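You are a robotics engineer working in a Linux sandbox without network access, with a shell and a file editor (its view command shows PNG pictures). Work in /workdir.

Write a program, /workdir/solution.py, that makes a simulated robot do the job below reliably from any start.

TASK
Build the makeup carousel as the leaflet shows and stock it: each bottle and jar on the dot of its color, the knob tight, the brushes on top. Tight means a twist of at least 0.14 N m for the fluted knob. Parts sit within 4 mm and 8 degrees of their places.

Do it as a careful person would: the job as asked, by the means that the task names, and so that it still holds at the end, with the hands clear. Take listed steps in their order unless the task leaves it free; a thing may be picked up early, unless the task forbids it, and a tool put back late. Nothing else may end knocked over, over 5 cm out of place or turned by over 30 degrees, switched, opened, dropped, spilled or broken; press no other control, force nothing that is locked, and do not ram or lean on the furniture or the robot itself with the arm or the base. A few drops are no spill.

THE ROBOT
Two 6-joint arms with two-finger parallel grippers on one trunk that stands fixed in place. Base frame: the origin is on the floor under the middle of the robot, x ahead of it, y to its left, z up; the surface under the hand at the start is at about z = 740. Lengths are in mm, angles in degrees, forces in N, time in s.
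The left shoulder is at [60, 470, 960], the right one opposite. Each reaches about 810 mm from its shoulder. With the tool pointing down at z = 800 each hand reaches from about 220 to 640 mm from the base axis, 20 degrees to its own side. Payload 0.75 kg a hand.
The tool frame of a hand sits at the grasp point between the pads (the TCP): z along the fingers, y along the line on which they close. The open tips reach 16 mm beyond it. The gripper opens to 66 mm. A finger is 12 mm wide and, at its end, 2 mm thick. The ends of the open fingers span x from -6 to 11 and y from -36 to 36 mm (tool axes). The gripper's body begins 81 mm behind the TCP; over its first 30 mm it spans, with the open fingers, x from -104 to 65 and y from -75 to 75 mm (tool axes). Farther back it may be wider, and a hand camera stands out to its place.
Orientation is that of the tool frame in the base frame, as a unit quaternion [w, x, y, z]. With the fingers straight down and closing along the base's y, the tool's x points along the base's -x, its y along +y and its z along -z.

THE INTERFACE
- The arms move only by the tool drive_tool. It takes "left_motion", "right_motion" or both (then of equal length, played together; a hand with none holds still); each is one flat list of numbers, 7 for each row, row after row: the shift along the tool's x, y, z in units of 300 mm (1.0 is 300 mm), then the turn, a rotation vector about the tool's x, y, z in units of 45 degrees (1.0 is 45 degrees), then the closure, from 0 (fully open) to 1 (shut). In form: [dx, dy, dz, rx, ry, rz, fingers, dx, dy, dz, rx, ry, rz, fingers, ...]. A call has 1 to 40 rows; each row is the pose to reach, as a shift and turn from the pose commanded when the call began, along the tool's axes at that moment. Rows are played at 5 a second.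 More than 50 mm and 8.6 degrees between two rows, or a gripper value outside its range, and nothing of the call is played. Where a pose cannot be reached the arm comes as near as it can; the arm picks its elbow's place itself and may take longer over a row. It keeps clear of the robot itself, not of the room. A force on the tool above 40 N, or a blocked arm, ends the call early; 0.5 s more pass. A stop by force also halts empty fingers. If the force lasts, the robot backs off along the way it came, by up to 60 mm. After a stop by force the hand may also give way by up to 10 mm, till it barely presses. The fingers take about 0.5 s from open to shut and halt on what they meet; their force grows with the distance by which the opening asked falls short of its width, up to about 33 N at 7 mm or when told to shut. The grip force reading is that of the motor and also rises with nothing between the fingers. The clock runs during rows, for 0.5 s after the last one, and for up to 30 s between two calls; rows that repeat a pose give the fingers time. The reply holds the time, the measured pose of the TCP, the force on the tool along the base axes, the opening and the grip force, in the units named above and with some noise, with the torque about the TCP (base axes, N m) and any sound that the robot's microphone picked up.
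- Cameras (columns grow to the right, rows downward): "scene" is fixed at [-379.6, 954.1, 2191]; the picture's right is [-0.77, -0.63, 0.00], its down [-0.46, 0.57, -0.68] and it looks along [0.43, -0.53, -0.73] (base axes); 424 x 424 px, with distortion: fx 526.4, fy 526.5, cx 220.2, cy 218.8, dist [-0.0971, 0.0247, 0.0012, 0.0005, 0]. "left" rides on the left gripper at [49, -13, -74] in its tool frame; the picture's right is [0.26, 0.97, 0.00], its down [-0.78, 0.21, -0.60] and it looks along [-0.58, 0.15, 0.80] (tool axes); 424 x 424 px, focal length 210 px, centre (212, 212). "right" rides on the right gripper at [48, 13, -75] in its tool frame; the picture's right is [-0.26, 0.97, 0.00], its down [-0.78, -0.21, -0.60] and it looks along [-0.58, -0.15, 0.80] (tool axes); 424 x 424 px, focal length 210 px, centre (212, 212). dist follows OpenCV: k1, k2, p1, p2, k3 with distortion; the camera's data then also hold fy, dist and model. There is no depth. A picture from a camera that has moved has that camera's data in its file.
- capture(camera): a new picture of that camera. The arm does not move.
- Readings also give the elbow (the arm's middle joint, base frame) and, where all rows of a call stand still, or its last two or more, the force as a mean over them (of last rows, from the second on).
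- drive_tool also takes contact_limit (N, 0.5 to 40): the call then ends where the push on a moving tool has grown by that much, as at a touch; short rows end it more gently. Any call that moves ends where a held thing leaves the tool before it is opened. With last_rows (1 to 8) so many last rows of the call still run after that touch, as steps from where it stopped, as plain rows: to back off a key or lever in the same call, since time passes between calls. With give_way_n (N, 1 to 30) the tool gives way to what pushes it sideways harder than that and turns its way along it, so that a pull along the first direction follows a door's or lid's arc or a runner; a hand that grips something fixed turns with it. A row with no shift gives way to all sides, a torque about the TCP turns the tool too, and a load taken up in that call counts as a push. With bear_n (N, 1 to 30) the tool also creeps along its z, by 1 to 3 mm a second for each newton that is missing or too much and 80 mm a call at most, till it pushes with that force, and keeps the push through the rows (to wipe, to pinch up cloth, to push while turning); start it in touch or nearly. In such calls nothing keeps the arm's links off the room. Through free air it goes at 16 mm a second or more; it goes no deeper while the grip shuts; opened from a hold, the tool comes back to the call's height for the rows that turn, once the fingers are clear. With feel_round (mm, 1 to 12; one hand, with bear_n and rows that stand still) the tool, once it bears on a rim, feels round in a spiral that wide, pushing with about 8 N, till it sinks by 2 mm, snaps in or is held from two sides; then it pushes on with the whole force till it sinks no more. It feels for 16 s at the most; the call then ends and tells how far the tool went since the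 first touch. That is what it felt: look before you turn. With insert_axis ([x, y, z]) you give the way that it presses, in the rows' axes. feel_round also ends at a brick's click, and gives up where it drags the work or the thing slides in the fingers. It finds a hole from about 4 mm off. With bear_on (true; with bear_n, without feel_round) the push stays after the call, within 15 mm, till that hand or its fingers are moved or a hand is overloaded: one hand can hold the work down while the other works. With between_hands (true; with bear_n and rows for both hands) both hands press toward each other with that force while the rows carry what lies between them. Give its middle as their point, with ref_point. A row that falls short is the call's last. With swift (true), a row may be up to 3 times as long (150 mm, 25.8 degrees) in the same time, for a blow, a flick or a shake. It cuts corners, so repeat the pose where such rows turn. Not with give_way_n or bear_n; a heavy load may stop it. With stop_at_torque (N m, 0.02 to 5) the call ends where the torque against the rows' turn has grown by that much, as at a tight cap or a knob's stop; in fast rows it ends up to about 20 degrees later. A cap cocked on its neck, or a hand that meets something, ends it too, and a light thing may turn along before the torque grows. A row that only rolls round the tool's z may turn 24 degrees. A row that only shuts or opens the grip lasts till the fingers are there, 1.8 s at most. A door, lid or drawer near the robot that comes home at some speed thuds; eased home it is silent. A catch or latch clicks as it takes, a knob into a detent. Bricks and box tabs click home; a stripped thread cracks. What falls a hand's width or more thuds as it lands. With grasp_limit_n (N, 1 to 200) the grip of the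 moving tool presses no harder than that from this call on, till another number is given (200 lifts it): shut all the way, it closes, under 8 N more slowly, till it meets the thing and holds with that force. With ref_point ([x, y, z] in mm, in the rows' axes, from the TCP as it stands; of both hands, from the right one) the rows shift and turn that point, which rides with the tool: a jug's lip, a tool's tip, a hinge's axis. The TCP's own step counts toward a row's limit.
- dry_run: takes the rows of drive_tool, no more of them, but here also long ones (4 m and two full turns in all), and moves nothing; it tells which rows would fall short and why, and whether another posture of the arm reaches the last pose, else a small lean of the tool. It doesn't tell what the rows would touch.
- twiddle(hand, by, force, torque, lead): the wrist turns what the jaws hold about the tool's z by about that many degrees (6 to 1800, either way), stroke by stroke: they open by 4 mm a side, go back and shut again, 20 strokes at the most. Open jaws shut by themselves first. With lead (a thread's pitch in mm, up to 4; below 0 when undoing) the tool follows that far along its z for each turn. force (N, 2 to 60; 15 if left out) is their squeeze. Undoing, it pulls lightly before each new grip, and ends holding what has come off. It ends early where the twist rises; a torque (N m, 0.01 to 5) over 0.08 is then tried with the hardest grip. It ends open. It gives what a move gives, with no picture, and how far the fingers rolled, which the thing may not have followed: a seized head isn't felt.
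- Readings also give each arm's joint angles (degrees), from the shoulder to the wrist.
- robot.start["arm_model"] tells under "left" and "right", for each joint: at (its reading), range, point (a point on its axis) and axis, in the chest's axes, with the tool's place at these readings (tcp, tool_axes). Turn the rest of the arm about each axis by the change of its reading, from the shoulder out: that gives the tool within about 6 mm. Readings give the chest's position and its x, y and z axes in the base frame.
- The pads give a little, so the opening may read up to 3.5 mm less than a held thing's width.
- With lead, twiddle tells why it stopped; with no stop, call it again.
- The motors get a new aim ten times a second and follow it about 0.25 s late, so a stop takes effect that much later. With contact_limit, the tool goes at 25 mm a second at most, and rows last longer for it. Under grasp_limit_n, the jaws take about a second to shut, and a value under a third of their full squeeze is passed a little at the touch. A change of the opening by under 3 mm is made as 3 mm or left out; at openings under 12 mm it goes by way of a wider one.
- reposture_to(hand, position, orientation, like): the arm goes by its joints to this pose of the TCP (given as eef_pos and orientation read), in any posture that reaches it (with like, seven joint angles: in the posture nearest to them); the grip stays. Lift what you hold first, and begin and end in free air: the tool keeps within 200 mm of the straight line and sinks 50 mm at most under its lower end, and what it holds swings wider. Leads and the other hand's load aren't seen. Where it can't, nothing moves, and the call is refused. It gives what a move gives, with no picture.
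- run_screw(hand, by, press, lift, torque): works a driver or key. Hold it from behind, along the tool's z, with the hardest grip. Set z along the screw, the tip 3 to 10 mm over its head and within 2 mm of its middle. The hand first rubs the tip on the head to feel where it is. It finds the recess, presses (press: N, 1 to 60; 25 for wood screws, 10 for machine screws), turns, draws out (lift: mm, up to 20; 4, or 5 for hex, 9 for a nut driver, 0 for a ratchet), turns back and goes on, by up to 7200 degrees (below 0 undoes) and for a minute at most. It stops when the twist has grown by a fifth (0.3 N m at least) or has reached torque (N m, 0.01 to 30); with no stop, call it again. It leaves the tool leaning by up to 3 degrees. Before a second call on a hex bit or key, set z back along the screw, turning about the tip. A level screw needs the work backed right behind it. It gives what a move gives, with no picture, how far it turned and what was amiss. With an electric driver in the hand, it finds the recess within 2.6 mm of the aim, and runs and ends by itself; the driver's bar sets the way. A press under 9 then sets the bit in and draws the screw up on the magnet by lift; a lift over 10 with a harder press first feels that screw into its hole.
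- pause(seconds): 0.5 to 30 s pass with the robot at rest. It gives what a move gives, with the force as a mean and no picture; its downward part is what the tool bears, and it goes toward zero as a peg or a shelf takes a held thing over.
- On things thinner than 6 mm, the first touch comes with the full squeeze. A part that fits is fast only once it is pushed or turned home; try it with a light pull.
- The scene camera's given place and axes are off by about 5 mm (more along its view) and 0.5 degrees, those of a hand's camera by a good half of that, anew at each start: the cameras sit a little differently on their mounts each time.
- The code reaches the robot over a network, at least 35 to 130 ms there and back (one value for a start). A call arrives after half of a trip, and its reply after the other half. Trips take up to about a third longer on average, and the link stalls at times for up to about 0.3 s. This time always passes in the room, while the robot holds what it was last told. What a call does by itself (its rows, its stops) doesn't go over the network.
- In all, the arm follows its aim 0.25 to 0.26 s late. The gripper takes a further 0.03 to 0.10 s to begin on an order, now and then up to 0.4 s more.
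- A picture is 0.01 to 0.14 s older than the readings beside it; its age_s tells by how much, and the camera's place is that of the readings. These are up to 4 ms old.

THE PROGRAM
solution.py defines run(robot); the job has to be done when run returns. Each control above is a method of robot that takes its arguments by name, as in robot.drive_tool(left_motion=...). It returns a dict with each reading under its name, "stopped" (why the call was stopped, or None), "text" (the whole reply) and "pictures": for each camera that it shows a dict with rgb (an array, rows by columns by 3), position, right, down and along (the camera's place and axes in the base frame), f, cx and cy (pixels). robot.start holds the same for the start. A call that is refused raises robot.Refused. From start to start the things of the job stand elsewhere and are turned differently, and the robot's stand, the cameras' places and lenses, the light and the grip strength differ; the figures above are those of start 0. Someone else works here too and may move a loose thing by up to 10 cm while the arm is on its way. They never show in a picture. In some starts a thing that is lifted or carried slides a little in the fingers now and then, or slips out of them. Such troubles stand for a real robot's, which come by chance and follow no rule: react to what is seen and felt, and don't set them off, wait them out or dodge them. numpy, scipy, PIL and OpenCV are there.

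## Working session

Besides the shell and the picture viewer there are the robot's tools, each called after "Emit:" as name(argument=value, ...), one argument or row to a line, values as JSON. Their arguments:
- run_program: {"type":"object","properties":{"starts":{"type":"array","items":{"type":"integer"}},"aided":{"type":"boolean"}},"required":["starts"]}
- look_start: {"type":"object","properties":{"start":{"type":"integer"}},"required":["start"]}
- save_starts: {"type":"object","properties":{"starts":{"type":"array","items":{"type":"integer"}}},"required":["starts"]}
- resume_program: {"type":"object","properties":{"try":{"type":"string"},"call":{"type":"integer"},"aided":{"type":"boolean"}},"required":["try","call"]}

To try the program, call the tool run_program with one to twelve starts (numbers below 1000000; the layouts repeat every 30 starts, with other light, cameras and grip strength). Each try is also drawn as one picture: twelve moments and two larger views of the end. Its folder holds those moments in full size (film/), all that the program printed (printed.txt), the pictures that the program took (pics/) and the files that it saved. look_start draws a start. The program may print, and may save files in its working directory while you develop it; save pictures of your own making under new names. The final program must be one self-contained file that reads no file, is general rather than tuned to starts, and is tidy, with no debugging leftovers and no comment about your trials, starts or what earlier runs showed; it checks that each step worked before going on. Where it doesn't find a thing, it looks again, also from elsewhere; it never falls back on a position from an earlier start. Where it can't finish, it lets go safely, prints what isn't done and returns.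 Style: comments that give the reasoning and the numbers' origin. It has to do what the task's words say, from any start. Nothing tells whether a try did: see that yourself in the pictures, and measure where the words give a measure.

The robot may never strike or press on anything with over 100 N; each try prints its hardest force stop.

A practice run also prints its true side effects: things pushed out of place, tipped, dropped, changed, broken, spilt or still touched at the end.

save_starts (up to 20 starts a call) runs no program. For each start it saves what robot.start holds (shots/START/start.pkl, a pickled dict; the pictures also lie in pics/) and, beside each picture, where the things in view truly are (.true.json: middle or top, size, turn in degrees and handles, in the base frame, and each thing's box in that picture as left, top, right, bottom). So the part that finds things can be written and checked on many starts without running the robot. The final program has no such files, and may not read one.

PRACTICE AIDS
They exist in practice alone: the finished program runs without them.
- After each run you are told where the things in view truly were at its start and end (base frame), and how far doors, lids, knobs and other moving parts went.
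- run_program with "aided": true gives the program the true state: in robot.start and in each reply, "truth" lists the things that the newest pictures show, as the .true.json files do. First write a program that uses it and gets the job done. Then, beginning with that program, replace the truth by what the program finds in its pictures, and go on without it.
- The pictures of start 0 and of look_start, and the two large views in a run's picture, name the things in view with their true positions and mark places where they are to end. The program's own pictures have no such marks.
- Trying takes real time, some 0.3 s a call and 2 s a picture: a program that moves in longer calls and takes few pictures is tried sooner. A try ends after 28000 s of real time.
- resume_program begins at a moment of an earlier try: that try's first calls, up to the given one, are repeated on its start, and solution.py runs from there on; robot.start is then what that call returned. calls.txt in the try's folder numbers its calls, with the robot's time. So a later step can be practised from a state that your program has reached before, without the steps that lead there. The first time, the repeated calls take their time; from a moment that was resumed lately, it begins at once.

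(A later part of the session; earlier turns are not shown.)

```bash
cd /workdir && cat src/k_hands.py
```

```text
# ------------------------------------------------------------------------------- looking

def rest_pose(side):
    return leaning((300, -470 * MIRROR[side], 1080), 0, 0)


# The right hand's views for the survey (x, y, z, yaw, tilt), mirrored for the left one. They
# cover the table between them, and differ in every joint, which the calibration needs.
VIEWS = ((260, -440, 1030, 15, -10), (420, -480, 1090, 105, -20), (480, -500, 1090, 90, -10),
         (400, -500, 1040, -30, 0), (360, -380, 1060, 15, -20), (340, -260, 1030, 15, -20),
         (460, -180, 1060, -60, -10), (360, -60, 1000, 60, -10), (260, -100, 1030, 30, -10))
RESTING = (6, 6, 0.15, 0.1, 0.1, 4)   # spreads of a thing that can only have slid and turned
# Of an outline in its right place, 0.65 and more lies on edges; in a wrong place, under 0.5.
SEEN = 0.56
GLIMPSE = 0.08   # a smaller share of an outline tells nothing


class Eyes:
    """Moves the hand cameras about, and keeps the world model true to their pictures."""

    def __init__(self, robot):
        self.world = World()
        self.arms = left, right = Arm(robot, "left"), Arm(robot, "right")
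        left.mate, right.mate = right, left
        self.planner = Planner(self.world, self.arms)

    def tour(self, arm, aside=0):
        """Pictures of an arm's half of the table, taken from high above anything on it."""
        s, pictures = MIRROR[arm.side], []
        for x, y, z, yaw, tilt in VIEWS:
            T = leaning((x - abs(aside) / 2, y * s, z), (yaw + aside) * s, tilt)
            arm.track(swing(arm.q, arm.reading_for(T)))
            pictures.append(arm.look())
        arm.track(swing(arm.q, arm.reading_for(rest_pose(arm.side))))
        return pictures

    def survey(self, aside):
        """Calibrates both arms and finds the kit, with the views turned aside by some degrees."""
        for arm in self.arms:
            arm.calibration = Calibration(arm.side)
            arm.track(swing(arm.q, arm.reading_for(rest_pose(arm.side))))
        tours = [self.tour(arm, aside) for arm in self.arms]
        own_fingers = [finger_sighting(tour, OPEN) for tour in tours]
        adjust(own_fingers, {})
        pictures = tours[0] + tours[1]
        for p in pictures:
            p.cover_fingers(OPEN)
        sightings, places = colour_sightings(pictures)
        adjust(own_fingers + sightings, places)
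        # The landmarks' edges sharpen the calibration enough to tell the smaller things apart.
        for kinds in (LANDMARKS, KIT):
            missing = self.world.search(kinds, pictures)
            self.world.refine(pictures, own_fingers)
        if missing:
            raise Trouble("not found: " + ", ".join(kind.name for kind in missing))
        self.world.table = Table(pictures, self.world.things)
        self.world.unpack_rack()

    def park(self, arm):
        if norm(arm.T[:2, 3] - rest_pose(arm.side)[:2, 3]) > 40 or arm.T[2, 3] < 1040:
            arm.track(self.planner.route(arm, rest_pose(arm.side)))

    def travel(self, arm, T):
        if arm.mate.closure < 1:
            self.park(arm.mate)
        arm.track(self.planner.route(arm, T))

    def view(self, arm, point, distance, turned=0):
        """A picture of a point from above."""
        self.travel(arm, self.planner.viewpoint(arm, point, distance, turned))
        arm.open_to(OPEN)
        return arm.look()

    def spot(self, thing, picture, span=3, enough=SEEN):
        """Corrects the place of a thing at rest. Returns whether it is there, or None if it is hidden."""
        fit = self.world.sight(thing, picture, span, RESTING)
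        if fit.visible > GLIMPSE and fit.match < 0.7 and thing.kind in (TURNTABLE, DECK):
            # These turn at a touch, with all that is on them.
            before = thing.local
            self.world.find_turn(thing, [picture], np.arange(-44, 45, 2), 5)
            fit = max(fit, self.world.sight(thing, picture, 5, RESTING), key=evidence)
            thing.local = before
        self.log("spot", thing.name, offset(thing.T, picture.camera @ fit.T)[[0, 1, 2, 5]], round(fit.match, 2), round(fit.visible, 2))
        if fit.visible < GLIMPSE:
            return None
        if fit.match > enough:
            thing.slide(picture.camera @ fit.T)
        return fit.match > enough

    def find_again(self, thing):
        """Looks for a thing round its last place, and then all over the table, standing or toppled.
        Returns whether it was found."""
        arm, last, pictures = self.planner.nearer_arm(thing.spot), np.array([*thing.spot, TABLE_Z]), []

        def found():
            return (self.world.locate(thing, pictures, may_lie=True)
                    and self.spot(thing, self.world.best_views(thing, pictures)[0], 6))

        for turned in (0, 70, -70):
            pictures.append(self.view(arm, last, 330, turned))
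            if self.spot(thing, pictures[-1], 6, 0.7) or (len(pictures) > 1 and found()):
                return True
        for arm in self.arms:
            self.park(arm)
        pictures = self.tour(self.arms[0]) + self.tour(self.arms[1])
        return bool(found())

    def gauge(self, arm, thing):
        """Takes out what height error the survey has left, by how big a wide part looks from close
        by. Returns the pictures."""
        pictures = [self.view(arm, thing.T[:3, 3], 220, turned) for turned in (50, -50)]
        fits = [(p, self.world.sight(thing, p, 6, (5, 5, 5, 1, 1, 4))) for p in pictures]
        poses = [p.camera @ fit.T for p, fit in fits if fit.match > SEEN]
        self.log("gauge", arm.side, [(round((p.camera @ f.T)[2, 3] - thing.T[2, 3], 1), round(f.match, 2)) for p, f in fits])
        if poses:
            arm.calibration.sag += np.clip(np.mean([T[2, 3] for T in poses]) - thing.T[2, 3], -4, 4)
        self.spot(thing, pictures[-1], 6)
        return pictures

    def post(self, arm, seat):
        """A hand sees its own divider edge on. This posts the other hand where it sees its face."""
        helper, guide = arm.mate, seat.guide
        T = self.planner.lookout(helper, arm, seat)
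        if T is None:
            return
        self.travel(helper, T)
        helper.open_to(OPEN)
        across, along = helper.look(), arm.look()
        for picture in (across, along):
            self.spot(guide, picture, 4)
        # The arms' calibrations differ by a millimetre or two. What both see takes that out.
        fit, top = self.world.sight(guide, across, 4, (3, 3, 1.5, 0.2, 0.2, 0.5)), UP * seat.entry
        helper.skew = across.skew = (carry(guide.T, top) - carry(across.camera @ fit.T, top)) * (fit.match > SEEN)
        self.log("post", helper.skew, round(fit.match, 2), round(fit.visible, 2))
        if self.see_held(arm, across) is not None:
            self.see_held(arm, along)

    def fit_held(self, arm, picture, spreads, may_slide=True):
        """Corrects how the load lies in the fingers, within spreads in the tool's axes. Returns by
        how much (mm) its foot was off, or None if it is not to be made out."""
        thing, about = arm.held, inverse(arm.held.local) @ pose(PAD)
        expected, others = inverse(picture.camera) @ thing.T, self.world.in_the_way(thing, picture.camera)
        fit = picture.fit(thing.kind.shape, expected, firmness(spreads, about), others, (6, 4, 3, 2, 1.5, 1.5))
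        self.log("held", picture.calibration.side, offset(expected @ about, fit.T @ about), round(fit.match, 2), round(fit.visible, 2))
        if fit.visible < GLIMPSE:
            return 0.0
        # Between flat pads it can slide two ways and swing about the line on which they close.
        for far, good in ((9, 0.72), (21, 0.6)):
            if may_slide and fit.match < good:
                slides = itertools.product(range(-far, far + 1, 3), range(-6, 22, 3), range(-15 - far, 16 + far, 4))
                poses = [thing.T @ about @ nudge((x, 0, z, 0, swung, 0)) @ inverse(about) for x, z, swung in slides]
                if not thing.kind.grip.period:   # held by a round cap, it can also twist
                    poses += [thing.T @ upright(0, 0, 0, by) for by in range(-42, 45, 6)]
                best = self.world.sight_among(thing, picture, poses, 3, firmness(np.maximum(spreads, (4, 0, 4, 0, 5, 0)), about))
                self.log("slid?", offset(expected @ about, best.T @ about), round(best.match, 2), round(best.visible, 2))
                fit = best if best.match > 0.65 and evidence(best) > 1.2 * evidence(fit) else fit
        if fit.match < 0.45:
            return None
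        thing.put(picture.camera @ fit.T, arm)
        return norm(offset(expected, fit.T)[:3])

    def see_held(self, arm, picture):
        """Like fit_held, with each camera trusted for what it can tell."""
        if arm.held.kind is not DIVIDER:
            return self.fit_held(arm, picture, (0.7, 0.4, 0.3, 0.5, 1.5, 1.5))
        if picture.calibration is not arm.calibration:
            return self.fit_held(arm, picture, (2, 0.02, 2, 0.02, 3, 0.02))
        return self.fit_held(arm, picture, (0.02, 0.4, 0.02, 0.5, 0.02, 1.5), may_slide=False) or 0.0

    def see_pressing(self, arm, seat):
        """Looks how the load lies while it may press on its seat. Returns the nudge of its lead from
        where that belongs, and by how many degrees the push rocks the carousel."""
        picture, guide, lead = arm.watcher.look(), seat.guide, pose(arm.held.kind.lead)
        self.see_held(arm, picture)
        T = guide.T
        if guide.kind in (TURNTABLE, DECK):
            # It rocks about the edge of the glide ring, by up to 5 degrees.
            ring = self.world.one(RING)
            pivot = upright(*ring.spot, ring.T[2, 3] + RING.height, heading((seat.T @ lead)[:2, 3] - ring.spot))
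            pivot = pivot @ pose((RING.radius, 0, 0))
            poses = [pivot @ nudge((0, 0, 0, 0, rock, 0)) @ inverse(pivot) @ spun(T, yaw)
                     for rock in (0, 2.5, 5) for yaw in (-3, 0, 3)]
            fit = self.world.sight_among(guide, picture, poses, 2, firmness((2, 2, 0.3, 1, 2, 4), inverse(T) @ pivot))
            self.log("rocked", offset(T, picture.camera @ fit.T), round(fit.match, 2), round(fit.visible, 2))
            if fit.visible > GLIMPSE:
                T = picture.camera @ fit.T if fit.match > SEEN else T
        lie = offset(T @ inverse(guide.T) @ seat.T @ lead, arm.held.T @ lead)
        self.log("lie", lie, round(lean_of(T), 1), arm.reply[arm.side + "_force"])
        return lie, lean_of(T)

    def see_seated(self, thing, picture):
        """Whether a picture shows a thing in its seat (True), amiss near it (its pose) or not at all (None)."""
        seat, radius = thing.seat, thing.ball[1]
        if thing.kind is DIVIDER and abs(unit(picture.camera[:3, 3] - thing.ball[0]) @ thing.T[:3, 1]) < 0.25:
            return None   # edge on
        self.spot(seat.guide, picture)
        fit = self.world.sight(thing, picture, 2, (0.7, 0.7, 4, 0.7, 0.7, 2))
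        if fit.match < 0.68 and fit.visible > GLIMPSE:
            leans = np.arange(-3, 4) * min(8, 200 / radius)
            poses = [raised(thing.T, height) @ nudge((0, 0, 0, a, b, c)) for height, a, b, c in itertools.product(
                np.linspace(0, min(seat.entry + 2, 24), 3), leans, leans, leans[::3] if thing.kind.period else [0])]
            amiss = self.world.sight_among(thing, picture, poses, 6, firmness((3, 3, 4, 4, 4, 6)))
            fit = amiss if evidence(amiss) > 1.2 * evidence(fit) else fit
        T = picture.camera @ fit.T
        d = offset(thing.T, T)
        self.log("after", d, round(fit.match, 2), round(fit.visible, 2))
        if fit.match < 0.6 or fit.visible < GLIMPSE:
            return None
        # The turntable is judged by its height alone: it hides the foot, which may have been pushed.
        aside = norm(d[:2]) * (thing.kind is not TURNTABLE)
        return True if aside < 4.5 and d[2] < min(6, seat.entry / 2) and lean_of(T) < 6 else T


# ------------------------------------------------------------------------------ handling

class Hands(Eyes):
    """Picks things up and sets them down."""

    def confirm(self, thing, picture, span):
        # Seen edge on, a divider hardly shows its place. What it stands in does, if less sharply.
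        shown, enough = (thing.parent, 0.45) if thing.kind is DIVIDER else (thing, SEEN)
        if not self.spot(shown, picture, span, enough):
            raise Trouble("the %s is not where it was" % thing.name)

    def pick(self, thing, plan):
        arm, width = plan.arm, thing.kind.grip.width
        T = thing.T @ plan.grasp
        thing.tried.append(T)
        depth = thing.depth(T)
        behind = T @ pose((0, 0, max(depth + 50, TRAVEL_Z - T[2, 3] + 17) / T[2, 2]))
        direct = lean_of(T) > 135 and strain(arm.calibration.reading_for(behind)) < np.inf
        if direct:
            self.travel(arm, behind)
            arm.open_to(OPEN)
        self.confirm(thing, arm.look() if direct else self.view(arm, thing.T[:3, 3], 260), 8)
        over = raised(thing.T @ plan.grasp, depth + 12)
        if direct:
            arm.line(over, 15)
        else:
            self.travel(arm, over)
        self.confirm(thing, arm.look(), 5)
        arm.open_to(plan.opening)
        T = thing.T @ plan.grasp
        arm.line(raised(T, depth + 3), 15)
        arm.line(T, 8)
        arm.settle(T, PAD, (1.2, 1.2, 1.3, 2, 2, 2), 4)
        arm.shut()
        self.log("grip", arm.gap, offset(T, arm.T))
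        if not max(width - 4, 1.2) < arm.gap < width + 2:
            arm.open_to(plan.opening)
            raise Trouble("the fingers missed the " + thing.name)
        # The fingers have centred it between them, and squared it up if it has flat sides.
        miss = carry(inverse(arm.T) @ T, PAD) - PAD
        thing.parent, thing.local = arm, pose(miss * (1, 0, 1)) @ inverse(plan.grasp)
        arm.held, thing.tried = thing, []

    def at(self, arm, seat, height):
        """The tool's pose that holds its load so far above a seat."""
        return raised(seat.T @ inverse(arm.held.local), height)

    def height(self, arm, seat):
        return arm.held.T[2, 3] - seat.T[2, 3]

    def aim(self, arm, seat):
        """Looks at the load and at its seat. Returns by how much the load had slid, or None."""
        picture = arm.watcher.look()
        slid = self.see_held(arm, picture)
        if seat.guide and self.spot(seat.guide, picture, 4) is False and seat.guide.parent is None:
            raise Trouble("the %s is not where it was" % seat.guide.name)
        return slid

    def bring(self, arm, seat):
        """Brings the load over a seat and looks at both. Returns the seat, turned to suit the arm."""
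        for _ in range(3):
            turned = self.planner.best_turn(arm, seat)
            if turned is None:
                raise Trouble("the %s cannot be set down the way it lies in the fingers" % arm.held.name)
            self.travel(arm, self.at(arm, turned, seat.entry + 25))
            if grooved(arm.held, seat):
                self.post(arm, turned)
            slid = self.aim(arm, seat)
            if slid is None and seat.host:
                raise Trouble("the %s does not lie in the fingers as it should" % arm.held.name)
            if slid is None or slid < 6:
                break
        return turned

    def enter(self, arm, seat):
        """Gets the load started in its seat. The joints scatter by about as much as the seats
        forgive, so it may land on the rim: then it is lifted and tried again, a little aside."""
        thing = arm.held
        for attempt in range(14):
            # The golden angle spreads the later tries evenly round the aim.
            aside = turn(2, 137.5 * attempt)[:, 0] * seat.play / 2 * np.sqrt(max(attempt - 2, 0))
            if grooved(thing, seat):   # the groove is 7 mm deep
                aside += 1.5 * seat.T[:3, 0]
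            arm.line(shifted(self.at(arm, seat, seat.entry + 3), aside), 8)
            if attempt:
                self.aim(arm, seat)
            over = shifted(self.at(arm, seat, seat.entry + 3), aside)
            arm.settle(over, carry(thing.local, thing.kind.lead), (0.8, 0.8, 2, 1.5, 1.5, 2), 3)
            for push in (0, 4):
                arm.line(raised(over, -3 - min(seat.chamfer + 2.5, seat.entry + 1.5) - push), 4, free=False)
                lie, rock = self.see_pressing(arm, seat)
                if askew(lie, seat):
                    break
                if lie[2] < seat.inside:
                    return
                if lie[2] > seat.entry - 2 or rock > 2.5:
                    break
        raise Trouble("the %s does not go into its place" % thing.name)

    def lower(self, arm, seat):
        """Lowers the load until the seat bears it. Where it sticks, it is eased, and turned a little."""
        for stalls, wiggle in enumerate((0, 0, 1.2, -1.2, 2.4, -2.4)):
            height, before = self.height(arm, seat), np.inf
            while 1.5 < height < before - 4:
                before, goal = height, max(height - 10, -2.1)
                T = spun(self.at(arm, seat, goal), wiggle, carry(seat.T, arm.held.kind.lead))
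                arm.line(T, 5, free=False)
                height = self.height(arm, seat)
                self.log("lowered", round(goal), offset(seat.T, arm.held.T), arm.reply[arm.side + "_force"])
            if height < 3.5 or (seat.host is None and stalls):
                break
            arm.line(self.at(arm, seat, np.clip(seat.inside - 2, height + 3, height + 10)), 6, free=False)
            self.realign(arm, seat)
        arm.relax()

    def realign(self, arm, seat):
        """Looks again, part way down, and lines a divider up with its grooves."""
        self.aim(arm, seat)
        if grooved(arm.held, seat):
            T = self.at(arm, seat, self.height(arm, seat))
            arm.settle(T, carry(arm.held.local, DIVIDER.lead), (1.5, 1.5, 4, 2, 2, 0.8), 2)

    def release(self, arm, T, parent=None):
        """Lets go of the load, which is then at T, and rises clear of it."""
        thing, arm.held = arm.held, None
        thing.put(T, parent)
        arm.open_to(thing.kind.grip.width + 9)
        arm.line(raised(arm.T, max(thing.depth(arm.T), 0) + 21), 12)

    def set_down(self, arm, seat):
        """Sets the load on the table."""
        seat = self.bring(arm, seat)
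        arm.line(self.at(arm, seat, 6), 10)
        self.lower(arm, seat)
        self.release(arm, pose((*arm.held.spot, seat.T[2, 3]), seat.T[:3, :3]))

    def insert(self, arm, seat):
        """Puts the load into a seat. Returns the seat, as it was turned."""
        seat = self.bring(arm, seat)
        try:
            self.enter(arm, seat)
            if grooved(arm.held, seat):
                # Sliding down the column, it can turn the carousel, and would then miss its second
                # groove, which is 15 mm high.
                self.lower(arm, seat._replace(local=raised(seat.local, 23)))
                self.realign(arm, seat)
            self.lower(arm, seat)
            lie, _ = self.see_pressing(arm, seat)
            # What sticks in the last part of the way drops home as the fingers open.
            if lie[2] > min(seat.inside, 10) or (lie[2] > 3.5 and askew(lie, seat)):
                raise Trouble("the %s sticks" % arm.held.name)
        except Trouble:
            if arm.grips:
                raise
            # It has left the fingers right over its seat. The check will show where it went.
        self.release(arm, seat.T, seat.host)
        return seat


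def grooved(thing, seat):
    """Whether a thing is a divider on its way into the carousel."""
    return thing.kind is DIVIDER and seat.host.kind is TURNTABLE


def askew(lie, seat):
    """Whether a part lies too far aside or leans too much to be in its seat. The taller that is, the
    more an error of a degree or two in the carousel's lean adds to the measure."""
    return norm(lie[:2]) > 4 + seat.entry / 35 or norm(lie[3:5]) > 7
```

```bash
cd /workdir && cat src/l_job.py; cat dev/spy.py dev/full.py
```

```text
# -------------------------------------------------------------------------------- the job

COMFORT = 4.0   # plans that cost more are at the edge of the reach: the thing is moved nearer first
THREAD = 6.9    # how far above the deck the knob rests on the stud before it is turned
STROKE = 150    # how far the wrist rolls each way to turn the knob
TIGHT = 0.2     # N m: the 0.14 that is asked for, and twice the error of the wrist's measure


class Job(Hands):
    """The steps of the leaflet."""

    def __init__(self, robot):
        super().__init__(robot)
        self.tight = False

    def persist(self, step, thing, *details):
        """Does a step; after a trouble, puts things in order, looks again and tries anew."""
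        for attempt in range(7):
            try:
                if attempt:
                    self.recover(thing)
                return step(thing, *details)
            except Trouble as trouble:
                print("Try %d with the %s: %s." % (attempt + 1, thing.name, trouble))
                self.seen()
        raise Trouble("the %s would not go into its place" % thing.name)

    def recover(self, thing):
        for arm in self.arms:
            if not (arm.grips and arm.held is thing and thing.home):   # a divider is hard to put back
                self.empty(arm)
        loose = thing.parent if thing.parent and thing.parent is getattr(thing.home, "host", None) else thing
        if loose.parent is None and not self.find_again(loose):
            raise Trouble("the %s is not to be found" % loose.name)

    def empty(self, arm):
        """Frees a hand, whether it still has its load or has lost it."""
        thing = arm.held
        if thing and not arm.grips:
            if thing.home and norm(thing.spot - thing.home.T[:2, 3]) < 30:
                self.release(arm, thing.home.T, thing.home.host)
            else:
                self.release(arm, upright(*thing.spot, TABLE_Z, yaw_of(thing.T)))
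        elif thing and thing.home:
            self.insert(arm, thing.home)
        elif thing:
            seats = (seat for seat in self.planner.parking(thing, arm, arm) if self.planner.best_turn(arm, seat))
            seat = next(seats, None)
            if seat is None:
                raise Trouble("there is no place to put the " + thing.name)
            self.set_down(arm, seat)

    def stow(self, thing, seat=None):
        """Puts a thing elsewhere on the table; with a seat, where an arm can take it on to that."""
        way = self.planner.stowage(thing, seat)
        if way is None:
            # Its nearest neighbour may be what hems it in.
            others = [t for t in self.world.loose() if t is not thing and t.kind not in (FOOT, EMPTY_RACK)]
            for other in sorted(others, key=lambda t: norm(t.spot - thing.spot) - t.kind.radius)[:2]:
                if self.planner.stowage(other):
                    self.persist(self.stow, other)
                    break
            raise Trouble("there is no way to move the " + thing.name)
        plan, parking = way
        self.log("stow", thing.name, plan.arm.side, round(plan.cost, 1), parking.T[:2, 3], round(180 - lean_of(plan.grasp)))
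        self.pick(thing, plan)
        self.set_down(plan.arm, parking)

    def prepare(self, thing, seat):
        """A plan that takes a thing to a seat, after standing it up or moving it nearer if need be."""
        for _ in range(2):
            if thing.lies:
                self.stow(thing, seat)
        plan = None if thing.lies else self.planner.plan(thing, seat)
        if thing.parent is None and (plan is None or plan.cost > COMFORT):
            self.stow(thing, seat)
            plan = self.planner.plan(thing, seat)
        if plan is None:
            raise Trouble("neither arm can bring the %s to its place" % thing.name)
        self.log("plan", thing.name, plan.arm.side, round(plan.cost, 1), round(180 - lean_of(plan.grasp)))
        return plan

    def place_foot(self, foot):
        """Clears a site that both arms reach well, and slides the foot there."""
        spot, blockers = self.planner.site()
        for thing in blockers:
            self.persist(self.stow, thing)
        if norm(spot - foot.spot) > 1:
            seat = Seat(None, upright(*spot, TABLE_Z))
            plan = self.planner.plan(foot, seat, lift=30)
            if plan is None:
                raise Trouble("neither arm can move the foot")
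            arm = plan.arm
            self.pick(foot, plan)
            try:
                # An outstretched arm cannot lift it, but takes off some of its weight.
                seat = self.planner.best_turn(arm, seat, lift=30) or seat
                arm.line(raised(arm.T, 4), 4, free=False)
                arm.line(self.at(arm, seat, 4), 7, free=False)
                arm.line(self.at(arm, seat, 0), 4, free=False)
                self.log("slid", offset(seat.T, foot.T), arm.reply[arm.side + "_force"])
            finally:
                self.release(arm, upright(*foot.spot, TABLE_Z, yaw_of(foot.T)))
            if not self.spot(foot, arm.look(), 8) or norm(spot - foot.spot) > 15:
                raise Trouble("the foot has not come along")
        self.planner.keep_clear = [(foot.spot, TURNTABLE.radius + 25)]

    def check_foot(self, arm, foot):
        """Looks at the foot with the arm whose load is going to hide it."""
        if not self.spot(foot, self.view(arm, foot.T[:3, 3], 260), 8):
            if not self.find_again(foot):
                raise Trouble("the foot is not to be found")
            self.persist(self.place_foot, foot)
            raise Trouble("the foot had been moved")

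    def fit(self, thing, seat):
        """Takes a thing, from wherever it is, into its seat, and checks that it is there."""
        arm = thing.parent if thing.parent in self.arms else self.planner.nearer_arm(thing.spot)
        if thing.seat is None:
            if arm.held and not self.planner.best_turn(arm, seat):
                self.empty(arm)
            if arm.held is None:
                plan = self.prepare(thing, seat)
                arm = plan.arm
                if seat.guide.kind is FOOT and thing.parent is None:
                    self.check_foot(arm, seat.guide)
                self.pick(thing, plan)
            thing.seat = self.insert(arm, seat)
        self.check_seated(arm, thing)

    def check_seated(self, arm, thing):
        seat, amiss = thing.seat, []
        for turned in (None, 60, -60, 0):
            picture = arm.watcher.look() if turned is None else self.view(arm, thing.ball[0], 210, turned)
            verdict = self.see_seated(thing, picture)
            if verdict is True:
                return
            amiss += [] if verdict is None else [verdict]
        thing.seat = None
        if len(amiss) > 1:
            thing.put(amiss[-1], seat.host)
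            raise Trouble("the %s does not sit right" % thing.name)
        thing.put(upright(*thing.spot, TABLE_Z))
        if self.find_again(thing):
            raise Trouble("the %s has fallen onto the table" % thing.name)
        thing.seat = seat
        thing.put(seat.T, seat.host)
        print("The %s was put in its place, but cannot be made out there." % thing.name)

    def fit_all(self, things, seats):
        """Fills seats with things that are all alike."""
        things, seats = list(things), list(seats)
        while things:
            plans = [[self.planner.plan(thing, seat) for seat in seats] for thing in things]
            costs = np.array([[plan.cost if plan else 100 for plan in row] for row in plans])
            # Of the best pairing, the hardest pair that has a plan goes first, while there is room.
            i, j = max(zip(*linear_sum_assignment(costs)), key=lambda pair: costs[pair] % 100)
            thing = things.pop(i)
            self.persist(self.fit, thing, seats.pop(j))
            self.mark(thing.name)

    def pockets(self, turntable):
        """The pocket for each kind of bottle and jar, by the colour of its dot."""
        tints = self.world.dot_colours([p for arm in self.arms for p in self.gauge(arm, turntable)])
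        if any(tint is None for tint in tints):
            raise Trouble("not all dots are to be seen")
        self.log("dots", np.array(tints).ravel())
        seats = {}
        for kinds in (JARS, LACQUERS, [PERFUME], FOUNDATIONS):
            order = [i for i, (_, name) in enumerate(POCKETS) if kinds[0].name.endswith(name)]
            if len(order) == 2:
                # 1 if the two dots differ just as the two paints do, -1 if the other way round.
                paints = np.subtract(*(PAINTS[kind.name.split()[0]] for kind in kinds))
                sign = (tints[order[0]] - tints[order[1]]) @ paints / (paints @ paints)
                self.log("order", round(sign, 2))
                if abs(sign) < 0.3:
                    raise Trouble("two dots look alike")
                order = order if sign > 0 else order[::-1]
            for kind, i in zip(kinds, order):
                seats[kind] = Seat(turntable, upright(*POCKETS[i][0], FLOOR), kind.period, POCKET_TOP - FLOOR, turntable)
        return seats

    @contextlib.contextmanager
    def braced(self, arm):
        """An arm pinches a divider meanwhile, so that the carousel cannot turn."""
        divider, grasp = self.planner.brace(arm)
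        self.travel(arm, divider.T @ grasp @ pose((0, 0, -70)))
        arm.open_to(OPEN)
        self.spot(self.world.one(TURNTABLE), arm.look())
        arm.open_to(BRACE_GAP)
        try:
            arm.line(divider.T @ grasp @ pose((0, 0, -25)), 10)
            arm.line(divider.T @ grasp, 6)
            arm.settle(divider.T @ grasp, PAD, (2, 2, 3, 3, 3, 3), 2)
            arm.shut()
            self.log("brace", arm.gap, 180 - lean_of(grasp))
            if not 1.2 < arm.gap < 6:
                raise Trouble("the fingers missed the divider")
            yield
        finally:
            arm.open_to(BRACE_GAP)
            arm.line(divider.T @ grasp @ pose((0, 0, -70)), 10)

    def knob_height(self, knob, picture):
        """Sees how far above the deck the knob is on its stud."""
        deck, fits = knob.parent, []
        # Screwing down in a hand that stays put, the knob may draw the column and the deck up.
        seen = picture.camera @ self.world.sight(deck, picture, 4, (5, 5, 3, 0.5, 0.5, 4)).T
        deck.slide(seen)
        for height in (-1, 3, THREAD):
            knob.local = upright(0, 0, DECK_FLOOR + height)
            fits.append(self.world.sight(knob, picture, 1, (0.5, 0.5, 2, 0.5, 0.5, 5)))
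        fit = max(fits, key=evidence)
        z = (picture.camera @ fit.T)[2, 3]
        knob.local = upright(0, 0, z - deck.T[2, 3])
        self.log("knob", round(z - seen[2, 3] - DECK_FLOOR, 1), round(fit.match, 2), round(seen[2, 3] - deck.T[2, 3], 1))
        if fit.match < 0.5:
            raise Trouble("the knob is not on its stud")
        return z - seen[2, 3] - DECK_FLOOR

    def stroke(self, arm, friction, step):
        """Turns the knob as far as the wrist goes. Returns whether it has become tight."""
        twists = [0]
        while arm.aim[5] < STROKE:
            # Once it bears on the deck, the twist grows by up to 0.025 N m a degree.
            angle = min(arm.aim[5] + (4 if twists[-1] > 0.07 else step), STROKE + 8)
            twists.append(arm.roll(angle) - friction)
            self.log("twist", round(arm.aim[5]), round(twists[-1], 2))
            # A weak grip may slip before it gets to TIGHT, and then keeps its twist a long way.
            if min(twists[-2:]) > TIGHT or min(twists[-6:]) > TIGHT - 0.035:
                return True
        return False

    def tighten(self, knob):
        helper, arm = self.arms

        def on_knob(above):
            q = arm.reading_for(leaning(carry(knob.T, UP * (KNOB.grip.points[0][2] + PAD[2] + above)), 0, 0))
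            return arm.calibration.tool(np.r_[q[:5], -STROKE])

        self.park(arm)
        with self.braced(helper):
            self.travel(arm, on_knob(45))
            arm.open_to(KNOB.grip.width + 18)
            try:
                friction = np.median([arm.roll(angle - STROKE) for angle in range(10, 80, 10)])
                self.log("friction", round(friction, 3))
                arm.roll(-STROKE)
                height = self.knob_height(knob, arm.look())
                arm.line(on_knob(0), 8)
                for _ in range(16):   # twice as many strokes as the thread is long
                    arm.settle(on_knob(0), PAD * (0, 0, 1), (1.7, 1.7, 3, 1.5, 1.5, 10), 3)
                    arm.shut()
                    tight = self.stroke(arm, friction, 43 if height > 2.5 else 12)
                    arm.roll(arm.q[5])
                    if tight:   # this seats the column, in case it was drawn up
                        arm.line(raised(arm.T, -4), 4, free=False)
                        arm.relax()
                    arm.open_to(KNOB.grip.width + 14)
                    arm.roll(-STROKE)
                    height = self.knob_height(knob, arm.look())
                    if tight and height < 1.5:
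                        knob.seat, self.tight = knob.seat._replace(local=knob.local), True
                        return
                raise Trouble("the knob does not get tight")
            finally:
                arm.open_to(KNOB.grip.width + 14)
                arm.line(raised(arm.T, 45), 12)
                self.park(arm)

    def find_kit(self):
        for aside in (0, 20, -20):
            try:
                return self.survey(aside)
            except Trouble as trouble:
                print("Looking over the table: %s." % trouble)
        raise Trouble("the kit is not all to be found")

    def build(self):
        self.find_kit()
        self.mark("survey")
        one, every = self.world.one, self.world.all
        foot, turntable, column, deck = one(FOOT), one(TURNTABLE), one(COLUMN), one(DECK)
        self.persist(self.place_foot, foot)
        self.mark("foot")
        self.fit_all(every(RING), [Seat(foot, upright(0, 0, 14), 0, 37, foot, 2.6)])
        # Turned so that the left hand can later hold a divider with an easy wrist.
        yaw = heading(SHOULDER["left"][:2] - foot.spot) - 52 - yaw_of(foot.T)
        self.fit_all([turntable], [Seat(foot, upright(0, 0, 26, yaw), 90, 25, foot, 2.6)])
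        for kind, seat in self.persist(self.pockets, turntable).items():
            self.fit_all(every(kind), [seat])
        self.fit_all([column], [Seat(turntable, upright(0, 0, FLOOR), 90, 32, turntable)])
        grooves = [upright(0, 0, 0, yaw) @ upright(60.5, 0, FLOOR) for yaw in range(0, 360, 90)]
        self.fit_all(every(DIVIDER), [Seat(turntable, T, 360, 100, turntable, chamfer=3.5) for T in grooves])
        self.fit_all([deck], [Seat(column, upright(0, 0, 102), 90, 5, turntable)])
        self.fit_all(every(KNOB), [Seat(deck, upright(0, 0, DECK_FLOOR + THREAD), 0, 7.2, deck)])
        self.persist(self.tighten, one(KNOB))
        self.mark("tight")
        self.fit_all(every(BRUSH), [Seat(deck, upright(*at, DECK_FLOOR), 0, 13, deck, chamfer=4.5) for at in CUPS])
        for brush in every(BRUSH):   # a hand may have brushed against one of the earlier ones
            self.persist(self.fit, brush, brush.seat)

    def leave(self):
        """Empties both hands and takes them clear."""
        for arm in self.arms:
            try:
                self.empty(arm)
            except Trouble:
                if arm.held:   # straight down, onto whatever is there
                    with contextlib.suppress(Trouble):
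                        self.lower(arm, Seat(None, pose((*arm.held.spot, TABLE_Z), arm.held.T[:3, :3])))
                    self.release(arm, arm.held.T)
        for arm in self.arms:
            if self.world.table:
                self.park(arm)

    def undone(self):
        """What is not done yet."""
        if self.world.table is None:
            return ["nothing is built"]
        parts = [t.name for t in self.world.things if t.seat is None and t.kind not in (FOOT, EMPTY_RACK)]
        return ["the %s is not in its place" % name for name in parts] + ["the knob is not tight"] * (not self.tight)


def run(robot):
    job = Job(robot)
    for phase in (job.build, job.leave):
        try:
            phase()
        except Exception as trouble:   # whatever it is, the hands still have to let go
            print("Giving up: %s." % trouble)
    print("Not done: " + "; ".join(job.undone()) + "." if job.undone() else "The carousel is built and stocked.")
import pickle, time, io, os, sys
np.set_printoptions(linewidth=200,suppress=True,precision=2)
class Spy:
    def __init__(s,robot):
        s._r=robot;s.start=robot.start;s.Refused=robot.Refused;s.n=0;s.f=open('log.pkl','wb');s.put(('start',{},robot.start))
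    def put(s,x): pickle.dump(x,s.f);s.f.flush()
    def __getattr__(s,name):
        f=getattr(s._r,name)
        def call(**kw):
            r=f(**kw);s.n+=1;s.put((name,kw,r));return r
        return call
def _kinds():
    return {('%s%d'%(k.name,k is EMPTY_RACK)):k for k in KIT+[DIVIDER,EMPTY_RACK]}
def save_state(obj,robot):
    class P(pickle.Pickler):
        def persistent_id(s,o):
            if o is robot: return 'robot'
            if isinstance(o,Kind): return '%s%d'%(o.name,o is EMPTY_RACK)
            if isinstance(o,type) and globals().get(o.__name__) is o and o.__module__==Kind.__module__: return 'class '+o.__name__
    f=io.BytesIO();P(f).dump(obj);return f.getvalue()
def load_state(b,robot):
    class U(pickle.Unpickler):
        def persistent_load(s,k): return robot if k=='robot' else globals()[k[6:]] if k.startswith('class ') else _kinds()[k]
    h=U(io.BytesIO(b)).load();h.arms[0].mate,h.arms[1].mate=h.arms[::-1]
    for t in h.world.things: t.tried=getattr(t,'tried',[])
    return h
def harness(robot,body):
    import builtins,traceback,resource
    robot=Spy(robot);t0=time.time();count=collections.Counter();out=open('log.txt','w');said=[]
    def log(*a): builtins.print(robot.n,*a,file=out,flush=True)
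    def say(*a): log('SAY',*a);said.append(' '.join(map(str,(robot.n,*a))))
    globals()['print']=say
    Eyes.log=lambda s,*a:log(*a)
    def mark(s,k):
        count[k]+=1;k+=str(count[k]);robot.put({k:(robot.n,save_state(s,robot))})
        log('MARK',k,round(time.time()-t0),round(time.process_time()),resource.getrusage(0).ru_maxrss//1000)
    Eyes.mark=mark
    def seen(s): robot.capture(camera='scene');s.mark('trouble')
    Eyes.seen=seen
    try: body(robot)
    except Exception as e: log(traceback.format_exc());said.append('END %r %s'%(e,[f.name for f in traceback.extract_tb(e.__traceback__)][2:]))
    builtins.print(*[s[:160] for s in said[-7:]],sep='\n')
def run(robot):
    def body(robot):
        job=Job(robot)
        for phase in (job.build,job.leave):
            try: phase()
            except Trouble as trouble: print("Giving up: %s."%trouble)
        print("Not done: "+"; ".join(job.undone()) if job.undone() else "The carousel is built and stocked.")
    harness(robot,body)
```

```bash
cd /workdir && for s in 0 3 8; do echo "=== $s"; grep -E "TEST|TRUTH|RESULT|SAY|stow|MARK found" runs/037_start$s/log.txt | cut -c1-230; done
```

```text
=== 0
49 TEST knob 43 44
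64 TRUTH [] MODEL [371.63  -2.96 874.39] 44
64 SAY Try 1 with the knob: dropped.
75 TRUTH [] MODEL [430.25 -44.11 758.5 ] 0
75 MARK found1 211 32 249
81 RESULT ok knob 2
82 TRUTH [] MODEL [433.26 -47.35 758.5 ] 0
82 TEST red lacquer 65 22
97 TRUTH [('nail lacquer', [419.0, -420.0, 755.0], 19.0, 90), ('nail lacquer', [334.0, -451.0, 777.0], 35.0, 0)] MODEL [ 330.53 -377.53  905.86] 22
97 SAY Try 1 with the red lacquer: dropped.
106 TRUTH [('nail lacquer', [419.0, -420.0, 755.0], 19.0, 90), ('nail lacquer', [334.0, -451.0, 777.0], 35.0, 0)] MODEL [ 426.39 -416.13  755.  ] 90
106 MARK found2 257 36 249
106 stow purple lacquer right 0.1 [ 340. -625.] 10
125 SAY Try 2 with the red lacquer: there is no way to move the red lacquer.
134 TRUTH [('nail lacquer', [419.0, -420.0, 755.0], 19.0, 90)] MODEL [ 425.52 -416.35  755.  ] 90
134 MARK found3 307 39 249
134 stow deck right 0.0 [ 565. -265.] 0
152 SAY Try 3 with the red lacquer: there is no way to move the red lacquer.
161 TRUTH [('nail lacquer', [419.0, -420.0, 755.0], 19.0, 90)] MODEL [ 425.65 -416.63  755.  ] 90
161 MARK found4 363 49 249
161 stow glide ring right 0.0 [ 400. -265.] 0
178 SAY Try 4 with the red lacquer: there is no way to move the red lacquer.
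186 TRUTH [('nail lacquer', [419.0, -420.0, 755.0], 19.0, 90)] MODEL [ 425.47 -416.51  755.  ] 90
186 MARK found5 404 52 249
186 stow glide ring right 0.0 [ 400. -265.] 0
203 SAY Try 5 with the red lacquer: there is no way to move the red lacquer.
208 TRUTH [('nail lacquer', [419.0, -420.0, 755.0], 19.0, 90)] MODEL [ 425.65 -416.9   755.  ] 90
208 MARK found6 442 54 249
208 stow glide ring right 0.0 [ 400. -265.] 0
223 SAY Try 6 with the red lacquer: there is no way to move the red lacquer.
231 TRUTH [('nail lacquer', [419.0, -420.0, 755.0], 19.0, 90)] MODEL [ 425.42 -416.26  755.  ] 90
231 MARK found7 478 56 249
231 stow glide ring right 0.0 [ 400. -265.] 0
249 SAY Try 7 with the red lacquer: there is no way to move the red lacquer.
250 RESULT failed red lacquer the red lacquer would not go into its place
251 TRUTH [('nail lacquer', [419.0, -420.0, 755.0], 19.0, 90)] MODEL [ 425.42 -416.26  755.  ] 90
251 TEST perfume 66 15
267 TRUTH [('perfume bottle', [438.0, -578.0, 752.0], 53.0, 90)] MODEL [ 371.11 -518.81  907.37] 16
267 SAY Try 1 with the perfume: dropped.
276 TRUTH [('perfume bottle', [438.0, -578.0, 752.0], 53.0, 90)] MODEL [ 443.76 -574.09  751.7 ] 90
276 MARK found8 550 64 249
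276 stow perfume right 6.0 [ 445. -640.] 75
300 RESULT ok perfume 2
301 TRUTH [('perfume bottle', [444.0, -642.0, 779.0], 16.0, 0)] MODEL [ 449.61 -638.89  779.5 ] 0
301 TEST brown foundation 104 18
319 TRUTH [('foundation bottle', [298.0, -202.0, 781.0], 89.0, 0), ('foundation bottle', [224.0, -406.0, 781.0], -97.0, 0)] MODEL [ 245.35 -387.16  950.28] 17
319 SAY Try 1 with the brown foundation: dropped.
327 TRUTH [('foundation bottle', [298.0, -202.0, 781.0], 89.0, 0), ('foundation bottle', [224.0, -406.0, 781.0], -97.0, 0)] MODEL [ 229.84 -403.15  781.5 ] 0
327 MARK found9 630 65 249
329 RESULT ok brown foundation 2
330 TRUTH [('foundation bottle', [298.0, -202.0, 781.0], 89.0, 0), ('foundation bottle', [224.0, -406.0, 781.0], -97.0, 0)] MODEL [ 229.03 -403.86  781.5 ] 0
330 TEST brush 44 30
346 TRUTH [] MODEL [270.12 274.59 887.71] 30
346 SAY Try 1 with the brush: dropped.
355 TRUTH [] MODEL [259.99 255.2  754.6 ] 85
355 MARK found10 668 69 249
355 stow brush left 0.7 [280. 305.] 90
373 stow brush left 0.3 [280. 305.] 90
389 SAY Try 2 with the brush: still lies.
395 TRUTH [] MODEL [304.02 331.13 754.6 ] 85
395 MARK found11 737 73 249
395 stow brush left 0.3 [280. 305.] 90
414 stow brush left 0.3 [280. 305.] 90
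430 SAY Try 3 with the brush: still lies.
436 TRUTH [] MODEL [303.78 329.6  754.6 ] 85
436 MARK found12 796 76 249
436 stow brush left 0.3 [280. 305.] 90
455 stow brush left 0.3 [280. 305.] 90
471 SAY Try 4 with the brush: still lies.
477 TRUTH [] MODEL [300.99 332.3  754.6 ] 85
477 MARK found13 850 79 249
477 stow brush left 0.3 [280. 305.] 90
494 stow brush left 0.3 [280. 305.] 90
510 SAY Try 5 with the brush: still lies.
516 TRUTH [] MODEL [306.37 330.88 754.6 ] 85
516 MARK found14 909 83 249
516 stow brush left 0.3 [280. 305.] 90
532 stow brush left 0.3 [280. 305.] 90
549 SAY Try 6 with the brush: still lies.
555 TRUTH [] MODEL [304.23 331.02 754.6 ] 85
555 MARK found15 963 86 249
555 stow brush left 0.3 [280. 305.] 90
572 stow brush left 0.3 [280. 305.] 90
589 SAY Try 7 with the brush: still lies.
590 RESULT failed brush the brush would not go into its place
591 TRUTH [] MODEL [303.78 331.28 754.6 ] 85
591 TEST divider 31 10
608 TRUTH [('divider', [491.0, -403.0, 794.0], 0.0, 0), ('divider', [491.0, -431.0, 794.0], 180.0, 0), ('divider', [491.0, -459.0, 794.0], 0.0, 0), ('divider', [490.0, -487.0, 794.0], 180.0, 0)] MODEL [ 496.39 -483.9   794.  ] 0
616 TEST divider 56 20
635 TRUTH [('divider', [491.0, -403.0, 794.0], 0.0, 0), ('divider', [491.0, -431.0, 794.0], 180.0, 0), ('divider', [491.0, -459.0, 794.0], 0.0, 0), ('divider', [490.0, -487.0, 794.0], 180.0, 0)] MODEL [ 496.68 -400.24  794.  ] 0
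=== 3
49 TEST purple lacquer 99 19
63 TRUTH [('nail lacquer', [423.0, -485.0, 777.0], 162.0, 0), ('nail lacquer', [392.0, -365.0, 755.0], -176.0, 90)] MODEL [ 385.92 -296.1   942.2 ] 20
63 SAY Try 1 with the purple lacquer: dropped.
72 TRUTH [('nail lacquer', [423.0, -485.0, 777.0], 162.0, 0), ('nail lacquer', [392.0, -365.0, 755.0], -176.0, 90)] MODEL [ 390.79 -365.25  755.  ] 90
72 MARK found1 207 41 249
72 stow purple lacquer right 1.5 [ 385. -325.] 50
95 RESULT ok purple lacquer 2
96 TRUTH [('nail lacquer', [423.0, -485.0, 777.0], 162.0, 0), ('nail lacquer', [387.0, -325.0, 777.0], 47.0, 0)] MODEL [ 384.97 -324.53  777.  ] 0
96 TEST teal jar 83 53
108 SAY Try 1 with the teal jar: the right arm was stopped.
124 TRUTH [('balm jar', [328.0, -115.0, 760.0], 171.0, 0), ('balm jar', [247.0, -40.0, 760.0], 152.0, 0)] MODEL [ 325.47 -115.82  760.  ] 0
124 MARK found2 286 42 249
126 RESULT ok teal jar 2
127 TRUTH [('balm jar', [328.0, -115.0, 760.0], 171.0, 0), ('balm jar', [247.0, -40.0, 760.0], 152.0, 0)] MODEL [ 325.08 -115.49  760.  ] 0
127 TEST brush 99 20
145 TRUTH [] MODEL [232.05  95.6  936.2 ] 21
145 SAY Try 1 with the brush: dropped.
154 TRUTH [] MODEL [216.43 133.73 754.6 ] 85
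154 MARK found3 332 46 249
154 stow yellow jar right 0.0 [250. -40.] 0
173 SAY Try 2 with the brush: there is no way to move the brush.
181 TRUTH [] MODEL [216.38 133.57 754.6 ] 85
181 MARK found4 381 48 249
181 stow yellow jar right 0.0 [250. -40.] 0
200 SAY Try 3 with the brush: there is no way to move the brush.
208 TRUTH [] MODEL [216.15 133.46 754.6 ] 85
208 MARK found5 430 49 249
208 stow yellow jar right 0.0 [250. -40.] 0
227 SAY Try 4 with the brush: there is no way to move the brush.
235 TRUTH [] MODEL [216.18 133.73 754.6 ] 85
235 MARK found6 478 51 249
235 stow yellow jar right 0.0 [250. -40.] 0
254 SAY Try 5 with the brush: there is no way to move the brush.
262 TRUTH [] MODEL [216.61 133.63 754.6 ] 85
262 MARK found7 526 53 249
262 stow yellow jar right 0.0 [250. -40.] 0
282 SAY Try 6 with the brush: there is no way to move the brush.
290 TRUTH [] MODEL [216.43 133.54 754.6 ] 85
290 MARK found8 577 55 249
290 stow yellow jar right 0.0 [250. -40.] 0
310 SAY Try 7 with the brush: there is no way to move the brush.
311 RESULT failed brush the brush would not go into its place
312 TRUTH [] MODEL [216.43 133.54 754.6 ] 85
312 TEST perfume 64 21
330 TRUTH [('perfume bottle', [412.0, -473.0, 763.0], 168.0, 90)] MODEL [ 505.28 -480.98  909.63] 21
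330 SAY Try 1 with the perfume: dropped.
388 SAY Try 2 with the perfume: the perfume is not to be found.
443 SAY Try 3 with the perfume: the perfume is not to be found.
499 TRUTH [('perfume bottle', [412.0, -473.0, 763.0], 168.0, 90)] MODEL [ 412.41 -474.17  751.7 ] 90
499 MARK found9 942 112 249
499 stow perfume right 5.3 [ 550. -580.] 75
502 SAY Try 4 with the perfume: the perfume is not where it was.
558 SAY Try 5 with the perfume: the perfume is not to be found.
613 SAY Try 6 with the perfume: the perfume is not to be found.
668 SAY Try 7 with the perfume: the perfume is not to be found.
669 RESULT failed perfume the perfume would not go into its place
670 TRUTH [('perfume bottle', [412.0, -473.0, 763.0], 168.0, 90)] MODEL [ 411.83 -483.08  751.7 ] 90
670 TEST column 78 16
685 TRUTH [('grooved column', [236.0, 370.0, 763.0], 81.0, 90)] MODEL [199.49 250.05 945.43] 15
685 SAY Try 1 with the column: dropped.
694 TRUTH [('grooved column', [236.0, 370.0, 763.0], 81.0, 90)] MODEL [230.53 359.99 762.5 ] 90
694 MARK found10 1309 180 249
694 stow turntable left 0.0 [430. 275.] 0
711 SAY Try 2 with the column: there is no way to move the column.
717 TRUTH [('grooved column', [236.0, 370.0, 763.0], 81.0, 90)] MODEL [231.18 365.96 762.5 ] 90
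717 MARK found11 1343 182 249
717 stow turntable left 0.0 [430. 275.] 0
734 SAY Try 3 with the column: there is no way to move the column.
740 TRUTH [('grooved column', [236.0, 370.0, 763.0], 81.0, 90)] MODEL [232.23 370.43 762.5 ] 90
740 MARK found12 1378 184 249
740 stow turntable left 0.0 [430. 275.] 0
758 SAY Try 4 with the column: there is no way to move the column.
764 TRUTH [('grooved column', [236.0, 370.0, 763.0], 81.0, 90)] MODEL [232.28 370.29 762.5 ] 90
764 MARK found13 1412 185 249
764 stow turntable left 0.0 [430. 275.] 0
784 SAY Try 5 with the column: there is no way to move the column.
790 TRUTH [('grooved column', [236.0, 370.0, 763.0], 81.0, 90)] MODEL [231.74 370.12 762.5 ] 90
790 MARK found14 1447 187 249
790 stow turntable left 0.0 [430. 275.] 0
808 SAY Try 6 with the column: there is no way to move the column.
814 TRUTH [('grooved column', [236.0, 370.0, 763.0], 81.0, 90)] MODEL [232.42 369.88 762.5 ] 90
814 MARK found15 1480 189 249
814 stow turntable left 0.0 [430. 275.] 0
831 SAY Try 7 with the column: there is no way to move the column.
832 RESULT failed column the column would not go into its place
833 TRUTH [('grooved column', [236.0, 370.0, 763.0], 81.0, 90)] MODEL [232.42 369.88 762.5 ] 90
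833 TEST divider 25 28
850 TRUTH [('divider', [581.0, -317.0, 794.0], -32.0, 0), ('divider', [567.0, -340.0, 794.0], 148.0, 0), ('divider', [551.0, -363.0, 794.0], -32.0, 0), ('divider', [537.0, -388.0, 794.0], 148.0, 0)] MODEL [ 550.05 -362.99  794.  ]
859 TEST divider 102 0
876 TRUTH [('divider', [581.0, -317.0, 794.0], -32.0, 0), ('divider', [566.0, -340.0, 794.0], 148.0, 0), ('divider', [551.0, -363.0, 794.0], -32.0, 0), ('divider', [537.0, -388.0, 794.0], 148.0, 0)] MODEL [ 564.58 -339.97  794.  ]
=== 8
49 TEST knob 54 50
59 SAY Try 1 with the knob: the right arm cannot reach there.
73 TRUTH [] MODEL [ 384.73 -352.57  758.5 ] 0
73 MARK found1 214 31 248
75 RESULT ok knob 2
76 TRUTH [] MODEL [ 385.39 -352.66  758.5 ] 0
76 TEST purple lacquer 95 26
87 SAY Try 1 with the purple lacquer: the purple lacquer slipped out of the fingers.
94 TRUTH [('nail lacquer', [448.0, 5.0, 777.0], -80.0, 0), ('nail lacquer', [542.0, -32.0, 777.0], -47.0, 0)] MODEL [547.43 -27.59 777.  ] 0
94 MARK found2 236 31 248
96 RESULT ok purple lacquer 2
97 TRUTH [('nail lacquer', [448.0, 5.0, 777.0], -80.0, 0), ('nail lacquer', [542.0, -32.0, 777.0], -47.0, 0)] MODEL [547.65 -28.36 777.  ] 0
97 TEST perfume 103 30
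112 TRUTH [('perfume bottle', [411.0, -296.0, 752.0], -25.0, 90)] MODEL [ 422.88 -192.85  948.53] 30
112 SAY Try 1 with the perfume: dropped.
122 TRUTH [('perfume bottle', [411.0, -296.0, 752.0], -25.0, 90)] MODEL [ 416.99 -292.37  751.7 ] 90
122 MARK found3 277 37 248
122 stow perfume right 1.6 [ 400. -475.] 60
146 RESULT ok perfume 2
147 TRUTH [('perfume bottle', [395.0, -476.0, 779.0], -17.0, 0)] MODEL [ 402.11 -473.08  779.5 ] 0
147 TEST column 48 21
162 TRUTH [('grooved column', [394.0, 144.0, 801.0], 165.0, 0)] MODEL [385.5  146.1  914.38] 21
162 SAY Try 1 with the column: dropped.
170 TRUTH [('grooved column', [394.0, 144.0, 801.0], 165.0, 0)] MODEL [398.12 145.21 801.  ] 0
170 MARK found4 348 39 248
172 RESULT ok column 2
173 TRUTH [('grooved column', [394.0, 144.0, 801.0], 165.0, 0)] MODEL [397.92 145.64 801.  ] 0
173 TEST tan foundation 90 19
189 SAY Try 1 with the tan foundation: the right arm cannot reach there.
191 TRUTH [('foundation bottle', [379.0, -189.0, 754.0], -12.0, 90), ('foundation bottle', [474.0, -273.0, 781.0], -126.0, 0)] MODEL [ 476.96 -183.56  874.07] 19
191 MARK found5 377 39 248
194 SAY Try 2 with the tan foundation: does not stand.
196 TRUTH [('foundation bottle', [379.0, -189.0, 754.0], -12.0, 90), ('foundation bottle', [474.0, -273.0, 781.0], -126.0, 0)] MODEL [ 442.38 -206.19  964.14] 5
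196 MARK found6 385 40 248
198 SAY Try 3 with the tan foundation: does not stand.
200 TRUTH [('foundation bottle', [379.0, -189.0, 754.0], -12.0, 90), ('foundation bottle', [474.0, -273.0, 781.0], -126.0, 0)] MODEL [ 386.89 -240.35 1042.15] 10
200 MARK found7 390 40 248
202 SAY Try 4 with the tan foundation: does not stand.
204 TRUTH [('foundation bottle', [379.0, -189.0, 754.0], -12.0, 90), ('foundation bottle', [474.0, -273.0, 781.0], -126.0, 0)] MODEL [ 338.88 -266.8  1121.82] 10
204 MARK found8 393 40 248
206 SAY Try 5 with the tan foundation: does not stand.
208 TRUTH [('foundation bottle', [379.0, -189.0, 754.0], -12.0, 90), ('foundation bottle', [474.0, -273.0, 781.0], -126.0, 0)] MODEL [ 268.57 -308.17 1179.87] 25
208 MARK found9 397 41 248
210 SAY Try 6 with the tan foundation: does not stand.
212 TRUTH [('foundation bottle', [379.0, -189.0, 754.0], -12.0, 90)] MODEL [ 206.35 -345.77 1239.94] 25
212 MARK found10 401 41 248
212 SAY Try 7 with the tan foundation: no free way for the right arm.
213 RESULT failed tan foundation the tan foundation would not go into its place
214 TRUTH [('foundation bottle', [379.0, -189.0, 754.0], -12.0, 90)] MODEL [ 206.35 -345.77 1239.94] 25
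214 TEST divider 28 28
214 RESULT divider no free way for the right arm
214 TEST divider 62 20
214 RESULT divider no free way for the right arm
```

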